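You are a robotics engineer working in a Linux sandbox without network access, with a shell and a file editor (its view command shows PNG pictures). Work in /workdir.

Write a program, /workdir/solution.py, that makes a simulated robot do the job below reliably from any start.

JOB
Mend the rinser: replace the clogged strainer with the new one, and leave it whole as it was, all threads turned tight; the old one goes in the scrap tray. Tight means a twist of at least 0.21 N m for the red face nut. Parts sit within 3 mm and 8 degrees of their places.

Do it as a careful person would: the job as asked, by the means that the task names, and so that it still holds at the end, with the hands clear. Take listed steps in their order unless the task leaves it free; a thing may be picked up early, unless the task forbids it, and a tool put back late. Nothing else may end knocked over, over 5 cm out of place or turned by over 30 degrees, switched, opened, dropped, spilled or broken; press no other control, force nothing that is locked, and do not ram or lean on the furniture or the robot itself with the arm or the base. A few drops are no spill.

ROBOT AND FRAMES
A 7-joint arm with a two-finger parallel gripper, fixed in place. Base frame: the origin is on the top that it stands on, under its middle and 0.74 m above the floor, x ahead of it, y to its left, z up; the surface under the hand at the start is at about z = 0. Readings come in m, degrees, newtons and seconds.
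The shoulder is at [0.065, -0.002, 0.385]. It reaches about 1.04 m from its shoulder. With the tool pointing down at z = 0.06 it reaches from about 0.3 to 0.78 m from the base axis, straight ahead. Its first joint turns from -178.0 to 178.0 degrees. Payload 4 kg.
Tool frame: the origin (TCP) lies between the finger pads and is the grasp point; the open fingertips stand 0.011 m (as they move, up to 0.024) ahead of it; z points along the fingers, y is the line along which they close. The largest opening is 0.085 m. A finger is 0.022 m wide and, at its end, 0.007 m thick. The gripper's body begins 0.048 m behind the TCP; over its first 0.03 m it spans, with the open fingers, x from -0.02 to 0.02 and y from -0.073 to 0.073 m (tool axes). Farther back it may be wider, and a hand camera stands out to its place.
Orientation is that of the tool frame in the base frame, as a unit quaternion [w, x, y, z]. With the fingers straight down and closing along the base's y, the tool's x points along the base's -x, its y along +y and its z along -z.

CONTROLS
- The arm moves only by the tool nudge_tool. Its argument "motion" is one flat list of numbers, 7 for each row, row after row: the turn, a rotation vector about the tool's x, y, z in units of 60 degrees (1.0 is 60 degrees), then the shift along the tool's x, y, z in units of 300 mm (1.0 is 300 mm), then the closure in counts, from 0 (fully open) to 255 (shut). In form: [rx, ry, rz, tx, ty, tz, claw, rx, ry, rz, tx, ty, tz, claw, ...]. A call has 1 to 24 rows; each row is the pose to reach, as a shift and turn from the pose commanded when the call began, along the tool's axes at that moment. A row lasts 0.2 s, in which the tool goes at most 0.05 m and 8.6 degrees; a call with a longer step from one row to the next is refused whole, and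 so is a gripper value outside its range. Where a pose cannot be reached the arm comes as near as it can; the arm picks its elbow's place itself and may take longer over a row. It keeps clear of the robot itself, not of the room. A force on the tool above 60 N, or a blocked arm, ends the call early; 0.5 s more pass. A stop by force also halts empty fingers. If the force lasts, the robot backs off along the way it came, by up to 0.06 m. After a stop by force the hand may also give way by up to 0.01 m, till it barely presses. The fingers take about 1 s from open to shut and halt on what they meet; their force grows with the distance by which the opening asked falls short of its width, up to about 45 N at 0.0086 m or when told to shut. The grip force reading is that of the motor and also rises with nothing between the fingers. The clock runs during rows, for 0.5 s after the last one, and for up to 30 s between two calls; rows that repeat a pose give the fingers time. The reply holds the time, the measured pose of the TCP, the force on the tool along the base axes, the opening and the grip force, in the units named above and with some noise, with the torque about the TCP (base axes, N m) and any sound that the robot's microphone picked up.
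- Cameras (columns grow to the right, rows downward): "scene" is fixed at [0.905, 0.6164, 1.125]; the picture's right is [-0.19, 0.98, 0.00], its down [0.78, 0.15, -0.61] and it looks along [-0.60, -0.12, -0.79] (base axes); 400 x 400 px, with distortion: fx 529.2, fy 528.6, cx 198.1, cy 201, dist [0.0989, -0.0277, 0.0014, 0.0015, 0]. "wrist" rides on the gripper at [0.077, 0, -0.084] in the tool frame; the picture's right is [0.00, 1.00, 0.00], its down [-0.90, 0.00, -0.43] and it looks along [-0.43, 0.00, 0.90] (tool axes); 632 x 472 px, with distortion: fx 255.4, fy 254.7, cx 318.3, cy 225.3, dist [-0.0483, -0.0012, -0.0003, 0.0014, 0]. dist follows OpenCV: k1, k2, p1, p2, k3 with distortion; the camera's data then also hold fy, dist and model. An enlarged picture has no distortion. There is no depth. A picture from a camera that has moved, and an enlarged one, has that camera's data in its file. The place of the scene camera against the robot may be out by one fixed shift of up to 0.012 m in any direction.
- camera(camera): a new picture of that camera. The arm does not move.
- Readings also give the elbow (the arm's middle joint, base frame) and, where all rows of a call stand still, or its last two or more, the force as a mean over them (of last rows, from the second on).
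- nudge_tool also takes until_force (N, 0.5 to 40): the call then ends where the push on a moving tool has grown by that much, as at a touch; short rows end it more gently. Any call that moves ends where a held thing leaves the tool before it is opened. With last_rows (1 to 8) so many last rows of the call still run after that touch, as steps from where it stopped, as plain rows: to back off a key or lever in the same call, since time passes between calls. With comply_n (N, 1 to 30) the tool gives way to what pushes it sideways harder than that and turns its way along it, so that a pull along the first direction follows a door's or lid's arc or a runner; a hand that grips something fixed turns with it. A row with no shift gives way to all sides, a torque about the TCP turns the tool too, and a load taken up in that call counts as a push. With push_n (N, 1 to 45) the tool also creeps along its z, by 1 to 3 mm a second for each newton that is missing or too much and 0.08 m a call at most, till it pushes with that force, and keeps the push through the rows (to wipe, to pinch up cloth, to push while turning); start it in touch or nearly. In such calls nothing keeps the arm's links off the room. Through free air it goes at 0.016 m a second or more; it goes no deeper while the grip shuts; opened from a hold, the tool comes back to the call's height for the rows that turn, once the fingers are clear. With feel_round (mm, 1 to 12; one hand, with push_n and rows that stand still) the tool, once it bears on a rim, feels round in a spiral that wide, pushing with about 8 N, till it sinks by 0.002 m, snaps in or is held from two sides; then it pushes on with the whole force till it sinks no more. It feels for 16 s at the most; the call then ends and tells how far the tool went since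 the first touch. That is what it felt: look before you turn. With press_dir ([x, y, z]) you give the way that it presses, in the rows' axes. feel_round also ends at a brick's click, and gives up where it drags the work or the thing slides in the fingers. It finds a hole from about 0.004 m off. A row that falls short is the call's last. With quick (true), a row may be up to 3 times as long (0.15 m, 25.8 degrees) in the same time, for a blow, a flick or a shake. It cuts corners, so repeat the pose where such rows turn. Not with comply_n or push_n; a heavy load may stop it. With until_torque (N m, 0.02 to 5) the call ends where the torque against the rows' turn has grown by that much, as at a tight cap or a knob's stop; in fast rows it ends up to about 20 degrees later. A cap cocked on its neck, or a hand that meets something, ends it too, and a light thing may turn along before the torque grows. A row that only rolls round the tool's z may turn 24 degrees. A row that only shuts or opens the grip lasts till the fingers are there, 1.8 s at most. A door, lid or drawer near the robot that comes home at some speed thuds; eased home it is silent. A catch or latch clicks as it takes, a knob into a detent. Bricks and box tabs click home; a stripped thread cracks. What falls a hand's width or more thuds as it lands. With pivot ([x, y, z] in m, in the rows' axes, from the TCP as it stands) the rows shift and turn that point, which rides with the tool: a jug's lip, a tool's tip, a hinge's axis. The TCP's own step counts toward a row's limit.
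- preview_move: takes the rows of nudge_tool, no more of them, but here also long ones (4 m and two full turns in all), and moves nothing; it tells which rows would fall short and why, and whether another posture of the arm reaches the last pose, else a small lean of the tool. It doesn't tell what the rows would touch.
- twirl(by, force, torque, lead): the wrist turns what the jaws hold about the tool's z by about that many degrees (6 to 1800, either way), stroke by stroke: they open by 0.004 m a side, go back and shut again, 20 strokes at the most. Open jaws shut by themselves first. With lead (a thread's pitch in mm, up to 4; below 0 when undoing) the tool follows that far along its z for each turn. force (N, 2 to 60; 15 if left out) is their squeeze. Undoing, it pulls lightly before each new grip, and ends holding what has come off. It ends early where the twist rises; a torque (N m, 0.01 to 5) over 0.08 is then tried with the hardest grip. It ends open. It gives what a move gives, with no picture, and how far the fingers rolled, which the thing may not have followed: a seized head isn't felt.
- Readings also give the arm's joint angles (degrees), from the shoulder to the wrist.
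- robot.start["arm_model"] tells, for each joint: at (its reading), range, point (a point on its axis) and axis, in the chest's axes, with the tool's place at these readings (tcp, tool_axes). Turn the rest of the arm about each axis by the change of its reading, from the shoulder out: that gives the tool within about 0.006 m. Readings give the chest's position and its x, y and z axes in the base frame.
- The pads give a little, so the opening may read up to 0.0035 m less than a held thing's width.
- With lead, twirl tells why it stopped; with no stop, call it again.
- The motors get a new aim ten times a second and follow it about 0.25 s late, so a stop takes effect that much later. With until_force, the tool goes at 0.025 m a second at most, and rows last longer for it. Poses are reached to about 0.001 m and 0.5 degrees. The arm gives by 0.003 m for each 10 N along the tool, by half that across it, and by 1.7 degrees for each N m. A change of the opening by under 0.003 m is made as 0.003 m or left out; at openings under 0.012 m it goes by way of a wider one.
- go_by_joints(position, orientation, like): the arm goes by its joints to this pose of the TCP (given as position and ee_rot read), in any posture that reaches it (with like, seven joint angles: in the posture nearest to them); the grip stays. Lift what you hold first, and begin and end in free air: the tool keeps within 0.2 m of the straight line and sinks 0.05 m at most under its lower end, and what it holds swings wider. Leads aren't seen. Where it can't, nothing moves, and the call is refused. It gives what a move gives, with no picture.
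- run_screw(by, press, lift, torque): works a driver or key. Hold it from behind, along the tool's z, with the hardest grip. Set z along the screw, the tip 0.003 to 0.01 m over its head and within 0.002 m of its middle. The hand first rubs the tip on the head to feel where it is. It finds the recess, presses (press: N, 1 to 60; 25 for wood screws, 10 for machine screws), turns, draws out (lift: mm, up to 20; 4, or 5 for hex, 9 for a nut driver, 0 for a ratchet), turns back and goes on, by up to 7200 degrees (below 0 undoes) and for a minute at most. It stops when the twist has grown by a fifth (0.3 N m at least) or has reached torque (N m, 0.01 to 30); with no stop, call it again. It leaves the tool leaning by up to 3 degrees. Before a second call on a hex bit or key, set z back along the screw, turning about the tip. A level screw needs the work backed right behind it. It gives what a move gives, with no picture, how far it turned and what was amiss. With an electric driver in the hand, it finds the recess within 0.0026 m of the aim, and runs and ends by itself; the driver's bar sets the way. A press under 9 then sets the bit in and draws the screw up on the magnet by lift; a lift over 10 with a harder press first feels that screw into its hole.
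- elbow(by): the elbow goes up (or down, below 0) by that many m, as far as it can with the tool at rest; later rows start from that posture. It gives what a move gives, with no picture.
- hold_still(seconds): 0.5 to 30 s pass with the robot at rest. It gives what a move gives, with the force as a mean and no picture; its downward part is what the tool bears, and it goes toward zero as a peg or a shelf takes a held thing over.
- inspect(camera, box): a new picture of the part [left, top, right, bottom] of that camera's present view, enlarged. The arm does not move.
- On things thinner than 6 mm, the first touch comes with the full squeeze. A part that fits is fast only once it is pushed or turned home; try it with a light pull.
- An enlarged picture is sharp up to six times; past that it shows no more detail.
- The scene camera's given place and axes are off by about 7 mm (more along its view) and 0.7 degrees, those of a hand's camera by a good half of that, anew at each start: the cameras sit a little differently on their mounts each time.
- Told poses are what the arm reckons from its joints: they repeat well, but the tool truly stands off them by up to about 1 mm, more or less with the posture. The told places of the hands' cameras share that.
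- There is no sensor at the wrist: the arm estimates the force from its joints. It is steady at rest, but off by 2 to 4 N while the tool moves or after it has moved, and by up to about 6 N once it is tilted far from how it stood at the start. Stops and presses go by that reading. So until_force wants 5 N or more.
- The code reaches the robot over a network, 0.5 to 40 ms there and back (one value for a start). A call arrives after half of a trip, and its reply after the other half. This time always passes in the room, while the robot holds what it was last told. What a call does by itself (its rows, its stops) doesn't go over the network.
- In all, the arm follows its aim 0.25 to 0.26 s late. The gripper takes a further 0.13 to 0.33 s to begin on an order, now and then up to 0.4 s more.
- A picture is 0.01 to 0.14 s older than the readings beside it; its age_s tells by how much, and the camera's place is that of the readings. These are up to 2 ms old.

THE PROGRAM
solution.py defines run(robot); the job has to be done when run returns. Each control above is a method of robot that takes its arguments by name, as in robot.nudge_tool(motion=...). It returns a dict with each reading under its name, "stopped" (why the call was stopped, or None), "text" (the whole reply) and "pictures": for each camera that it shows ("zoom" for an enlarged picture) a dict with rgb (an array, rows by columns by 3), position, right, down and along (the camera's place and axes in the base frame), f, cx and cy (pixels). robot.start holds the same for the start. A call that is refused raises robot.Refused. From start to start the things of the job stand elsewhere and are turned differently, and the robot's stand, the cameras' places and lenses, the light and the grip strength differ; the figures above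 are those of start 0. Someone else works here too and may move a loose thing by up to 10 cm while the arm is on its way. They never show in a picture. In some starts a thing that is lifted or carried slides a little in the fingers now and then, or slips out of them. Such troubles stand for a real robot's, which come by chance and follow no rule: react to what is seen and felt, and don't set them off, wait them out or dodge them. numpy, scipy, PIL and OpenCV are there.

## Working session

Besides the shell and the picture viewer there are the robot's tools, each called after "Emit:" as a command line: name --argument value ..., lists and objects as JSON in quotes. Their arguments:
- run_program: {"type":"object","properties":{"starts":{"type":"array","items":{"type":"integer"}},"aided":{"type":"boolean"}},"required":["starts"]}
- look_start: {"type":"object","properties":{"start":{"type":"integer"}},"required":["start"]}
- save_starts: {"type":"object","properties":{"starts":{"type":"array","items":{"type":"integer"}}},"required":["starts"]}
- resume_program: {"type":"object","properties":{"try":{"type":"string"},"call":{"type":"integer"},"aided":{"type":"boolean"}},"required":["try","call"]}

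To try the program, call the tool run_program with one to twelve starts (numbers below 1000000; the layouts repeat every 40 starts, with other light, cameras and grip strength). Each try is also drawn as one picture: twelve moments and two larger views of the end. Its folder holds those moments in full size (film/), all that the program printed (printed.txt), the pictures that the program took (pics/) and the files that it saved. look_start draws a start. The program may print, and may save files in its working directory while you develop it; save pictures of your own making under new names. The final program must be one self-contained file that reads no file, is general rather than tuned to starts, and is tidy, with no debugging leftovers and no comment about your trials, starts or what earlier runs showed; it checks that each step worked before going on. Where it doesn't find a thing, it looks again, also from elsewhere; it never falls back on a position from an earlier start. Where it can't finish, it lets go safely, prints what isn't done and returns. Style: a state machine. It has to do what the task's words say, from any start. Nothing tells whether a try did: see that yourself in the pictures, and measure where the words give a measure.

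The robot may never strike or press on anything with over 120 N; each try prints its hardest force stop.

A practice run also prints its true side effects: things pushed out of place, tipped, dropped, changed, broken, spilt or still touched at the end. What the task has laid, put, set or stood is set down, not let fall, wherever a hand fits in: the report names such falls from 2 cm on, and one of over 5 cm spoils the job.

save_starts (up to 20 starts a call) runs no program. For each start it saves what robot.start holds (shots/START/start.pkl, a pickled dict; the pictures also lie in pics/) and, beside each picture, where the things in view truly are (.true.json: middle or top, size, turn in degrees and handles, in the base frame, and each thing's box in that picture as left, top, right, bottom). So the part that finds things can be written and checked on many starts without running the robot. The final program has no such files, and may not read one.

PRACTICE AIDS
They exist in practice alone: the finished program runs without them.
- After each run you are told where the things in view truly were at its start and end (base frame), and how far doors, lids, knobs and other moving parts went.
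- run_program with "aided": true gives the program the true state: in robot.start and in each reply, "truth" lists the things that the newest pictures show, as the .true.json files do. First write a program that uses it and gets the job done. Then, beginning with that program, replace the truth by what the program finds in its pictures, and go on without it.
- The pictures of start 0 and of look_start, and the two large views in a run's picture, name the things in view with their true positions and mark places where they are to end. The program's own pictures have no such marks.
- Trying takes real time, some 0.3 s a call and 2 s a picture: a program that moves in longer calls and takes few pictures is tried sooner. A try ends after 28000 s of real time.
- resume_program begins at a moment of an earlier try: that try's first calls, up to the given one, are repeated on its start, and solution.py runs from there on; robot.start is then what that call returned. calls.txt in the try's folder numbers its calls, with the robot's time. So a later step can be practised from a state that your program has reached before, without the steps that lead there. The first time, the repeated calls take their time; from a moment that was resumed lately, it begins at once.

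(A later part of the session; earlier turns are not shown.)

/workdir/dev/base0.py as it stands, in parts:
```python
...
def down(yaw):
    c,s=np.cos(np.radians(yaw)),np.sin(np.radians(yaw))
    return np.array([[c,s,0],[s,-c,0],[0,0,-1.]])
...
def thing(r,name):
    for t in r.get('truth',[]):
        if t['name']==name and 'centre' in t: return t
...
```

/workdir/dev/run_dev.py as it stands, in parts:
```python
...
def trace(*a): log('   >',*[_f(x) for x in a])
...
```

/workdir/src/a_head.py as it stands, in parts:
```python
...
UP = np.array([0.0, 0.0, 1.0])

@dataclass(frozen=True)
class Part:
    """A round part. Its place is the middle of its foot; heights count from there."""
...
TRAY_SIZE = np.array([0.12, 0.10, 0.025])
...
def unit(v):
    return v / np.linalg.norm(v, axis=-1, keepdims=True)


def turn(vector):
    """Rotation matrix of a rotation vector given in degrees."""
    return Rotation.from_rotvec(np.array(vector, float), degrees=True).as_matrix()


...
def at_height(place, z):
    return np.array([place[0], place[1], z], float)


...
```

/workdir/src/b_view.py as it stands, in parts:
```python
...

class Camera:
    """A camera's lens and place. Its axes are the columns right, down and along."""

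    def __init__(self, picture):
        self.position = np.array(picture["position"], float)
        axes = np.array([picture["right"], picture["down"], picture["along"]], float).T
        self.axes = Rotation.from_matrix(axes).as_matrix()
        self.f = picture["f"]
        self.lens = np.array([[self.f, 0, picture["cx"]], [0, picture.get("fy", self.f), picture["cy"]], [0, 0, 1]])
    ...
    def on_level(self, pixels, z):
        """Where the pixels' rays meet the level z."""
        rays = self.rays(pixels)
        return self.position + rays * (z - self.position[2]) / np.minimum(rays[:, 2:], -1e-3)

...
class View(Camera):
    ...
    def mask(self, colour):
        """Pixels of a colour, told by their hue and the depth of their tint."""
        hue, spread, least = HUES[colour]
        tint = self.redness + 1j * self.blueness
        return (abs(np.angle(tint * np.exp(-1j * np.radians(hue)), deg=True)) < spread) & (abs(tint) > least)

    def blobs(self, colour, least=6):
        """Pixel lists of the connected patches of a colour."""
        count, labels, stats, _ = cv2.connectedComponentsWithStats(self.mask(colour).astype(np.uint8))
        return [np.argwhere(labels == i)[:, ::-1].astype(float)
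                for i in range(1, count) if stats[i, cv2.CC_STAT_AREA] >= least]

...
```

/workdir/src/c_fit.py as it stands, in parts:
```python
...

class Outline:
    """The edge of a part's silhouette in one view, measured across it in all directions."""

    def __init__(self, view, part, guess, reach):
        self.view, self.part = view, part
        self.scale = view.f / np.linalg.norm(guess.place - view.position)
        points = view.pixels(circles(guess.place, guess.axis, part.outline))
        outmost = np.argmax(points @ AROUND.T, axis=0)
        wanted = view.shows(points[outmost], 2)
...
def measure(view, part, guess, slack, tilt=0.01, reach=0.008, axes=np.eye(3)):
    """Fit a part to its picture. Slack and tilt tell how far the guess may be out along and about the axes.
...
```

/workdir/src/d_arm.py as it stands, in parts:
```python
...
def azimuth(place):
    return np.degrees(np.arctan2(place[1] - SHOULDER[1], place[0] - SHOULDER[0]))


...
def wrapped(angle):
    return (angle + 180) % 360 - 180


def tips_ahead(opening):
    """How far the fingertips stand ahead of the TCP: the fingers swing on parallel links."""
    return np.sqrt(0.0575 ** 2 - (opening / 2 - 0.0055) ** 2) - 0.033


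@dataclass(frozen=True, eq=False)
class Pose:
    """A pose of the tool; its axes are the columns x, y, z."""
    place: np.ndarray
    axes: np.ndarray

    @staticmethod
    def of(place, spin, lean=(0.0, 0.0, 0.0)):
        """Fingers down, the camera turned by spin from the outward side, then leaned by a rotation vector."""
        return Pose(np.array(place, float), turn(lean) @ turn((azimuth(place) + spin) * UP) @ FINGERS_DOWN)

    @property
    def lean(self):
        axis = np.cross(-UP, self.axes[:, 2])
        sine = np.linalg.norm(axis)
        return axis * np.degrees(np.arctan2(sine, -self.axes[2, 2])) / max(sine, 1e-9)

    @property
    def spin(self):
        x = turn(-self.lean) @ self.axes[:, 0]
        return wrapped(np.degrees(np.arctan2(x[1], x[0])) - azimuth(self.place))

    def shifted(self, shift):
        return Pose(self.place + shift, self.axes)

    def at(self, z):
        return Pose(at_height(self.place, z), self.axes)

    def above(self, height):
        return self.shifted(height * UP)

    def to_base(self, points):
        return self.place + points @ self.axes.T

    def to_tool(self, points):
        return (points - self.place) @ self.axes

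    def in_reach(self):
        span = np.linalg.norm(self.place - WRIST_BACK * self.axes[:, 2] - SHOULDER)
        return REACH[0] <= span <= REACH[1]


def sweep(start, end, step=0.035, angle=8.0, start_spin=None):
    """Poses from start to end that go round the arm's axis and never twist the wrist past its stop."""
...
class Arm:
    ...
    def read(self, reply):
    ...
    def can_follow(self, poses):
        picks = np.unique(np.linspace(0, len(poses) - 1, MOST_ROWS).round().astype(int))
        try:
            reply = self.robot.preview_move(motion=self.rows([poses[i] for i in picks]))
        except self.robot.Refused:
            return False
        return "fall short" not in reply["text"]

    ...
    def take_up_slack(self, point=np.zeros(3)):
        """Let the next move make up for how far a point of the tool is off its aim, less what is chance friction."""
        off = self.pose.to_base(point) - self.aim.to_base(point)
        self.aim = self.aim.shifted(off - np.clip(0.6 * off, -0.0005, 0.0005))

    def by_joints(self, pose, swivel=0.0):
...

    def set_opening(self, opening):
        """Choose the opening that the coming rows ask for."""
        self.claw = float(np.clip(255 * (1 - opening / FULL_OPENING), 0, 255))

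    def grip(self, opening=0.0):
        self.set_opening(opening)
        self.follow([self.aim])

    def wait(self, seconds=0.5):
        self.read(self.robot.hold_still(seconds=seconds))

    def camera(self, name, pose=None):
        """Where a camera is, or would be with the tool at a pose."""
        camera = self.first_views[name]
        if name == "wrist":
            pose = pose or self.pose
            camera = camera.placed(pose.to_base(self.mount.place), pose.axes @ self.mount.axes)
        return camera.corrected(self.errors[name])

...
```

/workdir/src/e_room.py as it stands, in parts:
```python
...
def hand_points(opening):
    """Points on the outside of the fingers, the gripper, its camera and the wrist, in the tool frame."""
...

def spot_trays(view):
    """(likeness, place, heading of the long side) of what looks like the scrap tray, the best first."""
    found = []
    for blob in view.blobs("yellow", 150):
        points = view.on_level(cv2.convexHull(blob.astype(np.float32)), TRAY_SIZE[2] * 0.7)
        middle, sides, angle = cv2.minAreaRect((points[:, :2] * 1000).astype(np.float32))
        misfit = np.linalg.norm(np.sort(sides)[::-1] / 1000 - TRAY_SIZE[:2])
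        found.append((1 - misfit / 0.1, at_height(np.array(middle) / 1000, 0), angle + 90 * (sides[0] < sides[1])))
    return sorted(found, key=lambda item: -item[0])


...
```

```bash
cd /workdir; cp -r src /tmp/src_v1; python3 - <<'E'
import re
p='src/a_head.py'; s=open(p).read()
a=s.index('@dataclass(frozen=True)\nclass Part'); b=s.index('RIDE =')
s=s[:a]+'''@dataclass(frozen=True, eq=False)
class Sighting:
    """Where the middle of a part's foot is, which way its axis points, and how well a picture bore this out."""
    place: np.ndarray
    axis: np.ndarray
    quality: float = 1.0

    @property
    def tilt(self):
        return np.degrees(np.arccos(np.clip(self.axis[2], -1, 1)))

    @property
    def on_its_side(self):
        return 45 < self.tilt < 135


@dataclass(frozen=True)
class Part:
    """A round part. Its heights count from its foot."""
    name: str
    colour: str
    width: float
    height: float
    seat: float      # height of its foot on the closed rinser
    tips: float      # height to which the fingertips come down its side
    outline: tuple   # (radius, height) circles that span its silhouette
    has_top: bool = True

    def middle(self, seen):
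        return seen.place + self.height / 2 * seen.axis

    def depth(self, axis):
        """How far its lowest point lies under its middle."""
        return self.width / 2 * np.hypot(axis[0], axis[1]) + self.height / 2 * abs(axis[2])

    def floor(self, seen):
        """The point under its middle that is level with its lowest point."""
        return self.middle(seen) - self.depth(seen.axis) * UP

    def lying(self, floor, axis=UP):
        return Sighting(floor + self.depth(axis) * UP - self.height / 2 * axis, axis)


STRAINER = ((0.0162, 0.0), (0.01688, 0.0007), (0.01688, 0.0133), (0.0162, 0.014))
NUT = Part("face nut", "red", 0.028, 0.017, 0.1356, 0.004,
           ((0.009, 0.0), (0.01343, 0.0044), (0.0136, 0.0162), (0.01286, 0.017)))
FACE = Part("spray face", "white", 0.045, 0.013, 0.1226, 0.0055, ((0.0225, 0.0), (0.0225, 0.013)))
RING = Part("bumper ring", "blue", 0.058, 0.021, 0.1052, 0.004,
            ((0.0289, -0.0002), (0.029, 0.0195), (0.0274, 0.021)))
OLD = Part("clogged strainer", "brown", 0.034, 0.014, 0.1052, 0.0025, STRAINER, has_top=False)
NEW = Part("new strainer", "green", 0.034, 0.014, 0.1052, 0.0025, STRAINER, has_top=False)
STEM = Part("stem's tip", "brass", 0.008, 0.0, 0.1465, 0.0, ((0.004, -0.006), (0.004, -0.0008), (0.0032, 0.0)))
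'''+s[b:]
open(p,'w').write(s)

p='src/c_fit.py'; s=open(p).read()
a=s.index('@dataclass(frozen=True, eq=False)\nclass Sighting'); b=s.index('class Outline')
s=s[:a]+s[b:]
open(p,'w').write(s)

p='src/b_view.py'; s=open(p).read()
a=s.index('HUES ='); b=s.index('class Camera')
s=s[:a]+'''# colour: its hue, how far that may be off, and the least and greatest depth of its tint
HUES = {"red": (-3, 24, 0.28, 9), "blue": (128, 35, 0.25, 9), "green": (212, 32, 0.25, 9),
        "yellow": (280, 20, 0.55, 9), "brass": (284, 22, 0.42, 9), "brown": (304, 16, 0.22, 0.62)}


'''+s[b:]
s=s.replace('''        hue, spread, least = HUES[colour]
        tint = self.redness + 1j * self.blueness
        return (abs(np.angle(tint * np.exp(-1j * np.radians(hue)), deg=True)) < spread) & (abs(tint) > least)
''','''        hue, spread, least, most = HUES[colour]
        tint = (self.redness + 1j * self.blueness) * np.exp(-1j * np.radians(hue))
        return (abs(np.angle(tint, deg=True)) < spread) & (abs(tint) > least) & (abs(tint) < most)
''')
open(p,'w').write(s)

p='src/d_arm.py'; s=open(p).read()
s=s.replace('''    def set_opening(self, opening):''','''    def raise_elbow(self):
        self.read(self.robot.elbow(by=0.3))
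        self.aim = self.pose

    def set_opening(self, opening):''')
open(p,'w').write(s)
E
cat > src/f_hand.py <<'E'


# ---------------------------------------------------------------- the hand's skills

CARRY = 0.2         # height of the TCP at which a held part passes over the rinser
PAD = 0.022         # width of a finger
GAP = 0.014         # by how much the fingers open to let a part go
SPINS = range(-135, 136, 15)
LEANS = (0, 10, -10, 20, -20, 28, -28, -35, 40, 55)
QUARTER_TURN = np.linspace(55, -35, 13)     # leans; the camera leaves no room for more than 35 on its side


class Setback(Exception):
    """A step didn't work out."""


class Lost(Setback):
    """The held part has left the fingers."""


def tool_axes(place, spin, lean):
    """The tool's axes when it leans about the line along which the fingers close; above 0 lifts the camera."""
    axes = Pose.of(place, spin).axes
    return turn(lean * axes[:, 1]) @ axes


def grip_pose(part, seen, spin, lean=0.0):
    """The pose that takes a part across its width, with the fingertips clear of what it lies on."""
    floor = part.floor(seen)
    axes = tool_axes(floor, spin, lean)
    if seen.on_its_side:
        tips = part.middle(seen) + 0.005 * axes[:, 2]
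    else:
        uphill = axes[:, 0] * np.sign(lean)
        inset = PAD / 2 * (1 - abs(lean) / 75)
        lowest = part.tips if seen.tilt < 90 else 0.002
        tips = floor + (lowest + inset * uphill[2]) * UP + (PAD / 2 - inset) * uphill
    return Pose(tips - tips_ahead(part.width) * axes[:, 2], axes)


def spins_for(seen):
    """The spins at which the fingers meet a part's round side squarely."""
    if np.hypot(*seen.axis[:2]) < 0.2:
        return SPINS
    along = np.degrees(np.arctan2(seen.axis[1], seen.axis[0])) - azimuth(seen.place)
    return [wrapped(along + half) for half in (0, 180) if abs(wrapped(along + half)) < 165]


class Hand:
    """Moves through the room, takes parts and sets them down."""

    def __init__(self, arm, room):
        self.arm, self.room = arm, room
        self.part = None    # what it holds
        self.hold = None    # and how, as a sighting in the tool frame
        self.lean = 0.0     # the lean at which it took it

    def in_base(self, hold):
        return Sighting(self.arm.pose.to_base(hold.place), self.arm.pose.axes @ hold.axis)

    def in_tool(self, seen):
        return Sighting(self.arm.pose.to_tool(seen.place), seen.axis @ self.arm.pose.axes, seen.quality)

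    def pose_for(self, floor, spin, lean=None, hold=None):
        """The pose in which the held part lies on a floor point."""
        hold = hold or self.hold
        axes = tool_axes(floor, spin, self.lean if lean is None else lean)
        return Pose(self.part.lying(floor, axes @ hold.axis).place - axes @ hold.place, axes)

    def check_grip(self):
        if self.part and ("left" in (self.arm.stopped or "") or self.arm.opening < 0.35 * self.part.width):
            raise Lost(f"the {self.part.name} slipped out")

    def follow(self, poses, **options):
        done = self.arm.follow(poses, **options)
        self.check_grip()
        if not done:
            raise Setback(f"the arm didn't get through: {self.arm.stopped or 'out of reach'}")

    def move(self, pose, step=0.035, **options):
        self.follow(sweep(self.arm.aim, pose, step, start_spin=self.arm.spin), **options)

    def feel_to(self, pose, force, near=0.0, step=0.005):
        """Move gently until something resists, and tell how far the pose is still off."""
        for _ in range(6):
            before = self.arm.pose.place
            done = self.arm.move(pose, step, until_force=force)
            self.check_grip()
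            left = np.linalg.norm(self.arm.pose.place - pose.place)
            if done or left < near or np.linalg.norm(self.arm.pose.place - before) < 0.002:
                return 0.0 if done else left
        return left

    def rise(self):
        if self.arm.aim.place[2] < CARRY - 0.005:
            self.move(self.arm.aim.at(CARRY))

    def route(self, goal):
        """A way to a pose at carrying height or above that keeps clear of the leaflet."""
        arm = self.arm
        points = hand_points(arm.opening)
        for height in (CARRY, 0.25, 0.3):
            stops = [arm.aim] + [pose.at(max(pose.place[2], height)) for pose in (arm.aim, goal)] + [goal]
            spins = (arm.spin, arm.spin, None)
            legs = [sweep(a, b, start_spin=spin) for a, b, spin in zip(stops, stops[1:], spins)]
            if min(self.room.gaps(pose.to_base(points)).min() for pose in legs[1]) > 0.012:
                break
        return legs[0] + legs[1] + legs[2]

    def best_first(self, options, opening, leave_out=()):
        """Sort options (name: poses) that are in reach by the room round the hand, its lean and its turn."""
        points = hand_points(opening)

        def cost(option):
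            first = option[1][0]
            way = [first.above(height) for height in np.arange(0.015, CARRY - first.place[2], 0.015)] + option[1]
            gaps = self.room.gaps(np.vstack([pose.to_base(points) for pose in way]), leave_out)
            crowding = sum(weight * np.maximum(margin - gaps, 0).sum()
                           for margin, weight in ((0.04, 0.05), (0.015, 1), (0.003, 4)))
            return (crowding + 0.0004 * np.linalg.norm(first.lean)
                    + 0.00001 * (abs(first.spin - self.arm.spin) + abs(first.spin)))

        return dict(sorted(((name, poses) for name, poses in options.items()
                            if all(pose.in_reach() for pose in poses + [poses[0].at(CARRY)])), key=cost))

    def approach(self, options):
        """Go to above the first of the options (name: poses) that the arm can run through; return its name."""
        arm = self.arm
        plans = [(name, poses[0].at(max(poses[0].place[2], CARRY)), poses) for name, poses in options.items()][:16]
        for unwind in (abs(arm.joints[2]) > 60, True):
            if unwind:
                self.rise()
                arm.raise_elbow()
            for name, hover, poses in plans:
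                way = self.route(hover)
                if arm.can_follow(way + sweep(hover, poses[0]) + poses[1:]):
                    self.follow(way, rest=1)
                    arm.take_up_slack()
                    return name
        for (name, hover, poses), swivel in product(plans[:3], (0, -40, 40)):
            done = arm.by_joints(hover.at(max(hover.place[2], 0.28)), swivel)
            self.check_grip()
            if done and arm.can_follow(sweep(arm.aim, poses[0]) + poses[1:]):
                self.move(hover, rest=1)
                return name
        raise Setback("no way there for the arm")

    def go_over(self, pose):
        self.approach({"there": [pose]})

    def zoom(self, part, guess, reach=0.008):
        return self.arm.zoom(part.middle(guess), 0.65 * part.width + reach)

    def open_for(self, part):
        self.arm.set_opening(part.width + 0.018)

    def close_on(self, part, seen, lean=0.0):
        """Shut the fingers and check that the part is between them."""
        self.arm.grip()
        if not 0.85 * part.width < self.arm.opening < part.width + 0.003:
            self.arm.grip(part.width + 0.018)
            raise Setback(f"the fingers didn't meet the {part.name}")
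        hold = self.in_tool(seen)
        self.part, self.hold, self.lean = part, Sighting(hold.place * [1, 0, 1], unit(hold.axis * [1, 0, 1])), lean
        self.room.loose.pop(part, None)

    def check_hold(self):
        """See whether the part has slid in the fingers."""
        guess = self.in_base(self.hold)
        view = self.zoom(self.part, guess)
        for drop in (0, 0.007):
            seen = measure(view, self.part, Sighting(guess.place - drop * UP, guess.axis),
                           np.array([0.002, 0.0007, 0.004]), axes=self.arm.pose.axes)
            trace("hold", self.in_tool(seen))
            if seen.quality > 0.55:
                self.hold = self.in_tool(seen)
                break
        self.arm.wait()
        self.check_grip()
        return view

    def let_go(self):
        part, self.part = self.part, None
        self.arm.grip(part.width + GAP)

    def lower(self, floor, spin, lean=None):
        """Lower the held part by feel until it lies on the floor point, and let go of it."""
        part = self.part
        if self.feel_to(self.pose_for(floor - 0.006 * UP, spin, lean), 5, near=0.009, step=0.002) > 0.016:
            raise Setback(f"something is in the way of the {part.name}")
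        self.let_go()
        held = self.in_base(self.hold)
        axis = unit(at_height(held.axis, 0)) if held.on_its_side else UP * np.sign(held.axis[2])
        self.room.loose[part] = part.lying(at_height(part.middle(held), floor[2]), axis)

    def set_down(self, floor, spin, lean=None):
        self.move(self.pose_for(floor + 0.04 * UP, spin, lean))
        self.arm.take_up_slack()
        self.check_hold()
        self.move(self.pose_for(floor + 0.022 * UP, spin, lean))
        self.lower(floor, spin, lean)

    def quarter_turn(self, part, spin, lean):
        """Tip the part that lies between the open fingers a quarter turn toward upright; return the new lean."""
        seen = self.room.loose[part]
        floor = part.floor(seen)
        leans = QUARTER_TURN if seen.axis @ tool_axes(floor, spin, 0)[:, 0] < 0.5 else QUARTER_TURN[::-1]
        swing = np.linspace(lean, leans[0], int(abs(lean - leans[0]) / 7.5) + 2)
        self.follow([grip_pose(part, seen, spin, step).above(0.004) for step in swing])
        self.feel_to(grip_pose(part, seen, spin, leans[0]), 10, near=0.001)
        self.close_on(part, seen, leans[0])
        self.follow([self.pose_for(floor + 0.012 * UP, spin, step) for step in (leans[0], *leans)])
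        self.lower(floor, spin, leans[-1])
        return leans[-1]
E
python3 - <<'E'
p='/workdir/src/e_room.py'; s=open(p).read()
a=s.index('def spot_trays')
s=s[:a]+'''@dataclass(frozen=True, eq=False)
class Tray:
    """The scrap tray. Its axes are along, across and up."""
    place: np.ndarray
    axes: np.ndarray

    @classmethod
    def spot(cls, view):
        """What looks like the tray in a view."""
        for blob in view.blobs("yellow", 150):
            points = view.on_level(cv2.convexHull(blob.astype(np.float32)), TRAY_SIZE[2] * 0.7)
            middle, sides, angle = cv2.minAreaRect((points[:, :2] * 1000).astype(np.float32))
            if np.linalg.norm(np.sort(sides)[::-1] / 1000 - TRAY_SIZE[:2]) < 0.02:
                yield cls(at_height(np.array(middle) / 1000, 0), turn((angle + 90 * (sides[0] < sides[1])) * UP))

    def outside(self, points):
        """How far points lie outside its rim, as seen from above."""
        return (abs((points - self.place) @ self.axes)[..., :2] - TRAY_SIZE[:2] / 2).max(axis=-1)

    def distance(self, points):
        return np.maximum(abs(self.outside(points) + 0.002) - 0.003, points[:, 2] - TRAY_SIZE[2])


class Room:
    """What stands on the table, as far as it is known."""
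    PLATE, BODY, HEAD, TOP, TIP = (0.075, 0.01), (0.05, 0.085), (0.03, 0.127), (0.015, 0.154), (0.005, 0.147)

    def __init__(self):
        self.rinser = None
        self.leaflet = None
        self.tray = None
        self.loose = {}     # part: its last sighting
        self.views = []

    def from_stem(self, points):
        return np.linalg.norm(points[..., :2] - self.rinser[:2], axis=-1)

    def gaps(self, points, leave_out=()):
        """The least distance of the points from each thing. The rinser and the parts count as upright cylinders."""
        posts = [(self.rinser, *size) for size in (self.PLATE, self.BODY, self.HEAD, self.TOP, self.TIP)
                 if size not in leave_out]
        posts += [(part.floor(seen), part.width / 2, part.floor(seen)[2] + max(2 * part.depth(seen.axis), 0.032))
                  for part, seen in self.loose.items() if part not in leave_out]
        gaps = [np.maximum(np.linalg.norm(points[:, :2] - place[:2], axis=1) - size, points[:, 2] - top)
                for place, size, top in posts]
        return np.min(gaps + [thing.distance(points) for thing in (self.leaflet, self.tray) if thing], axis=1)

    def is_open_table(self, floor):
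        """Whether a part at a floor point lies on the table itself, clear of the rinser's plate and the tray."""
        return self.from_stem(floor) > 0.085 and not (self.tray and self.tray.outside(floor) < 0.015)

    def hides(self, view, place):
        """Whether the leaflet or the rinser is in the way, so that what seems to lie at a place is a part of them."""
        sight = np.linspace(place + 0.007 * UP, view.position, 200)
        on_rinser = (self.from_stem(sight) < 0.022) & (sight[:, 2] < 0.15)
        return on_rinser.any() or (self.leaflet is not None and self.leaflet.distance(sight).min() < 0)
'''
open(p,'w').write(s)
E
```

```text
(no output)
```

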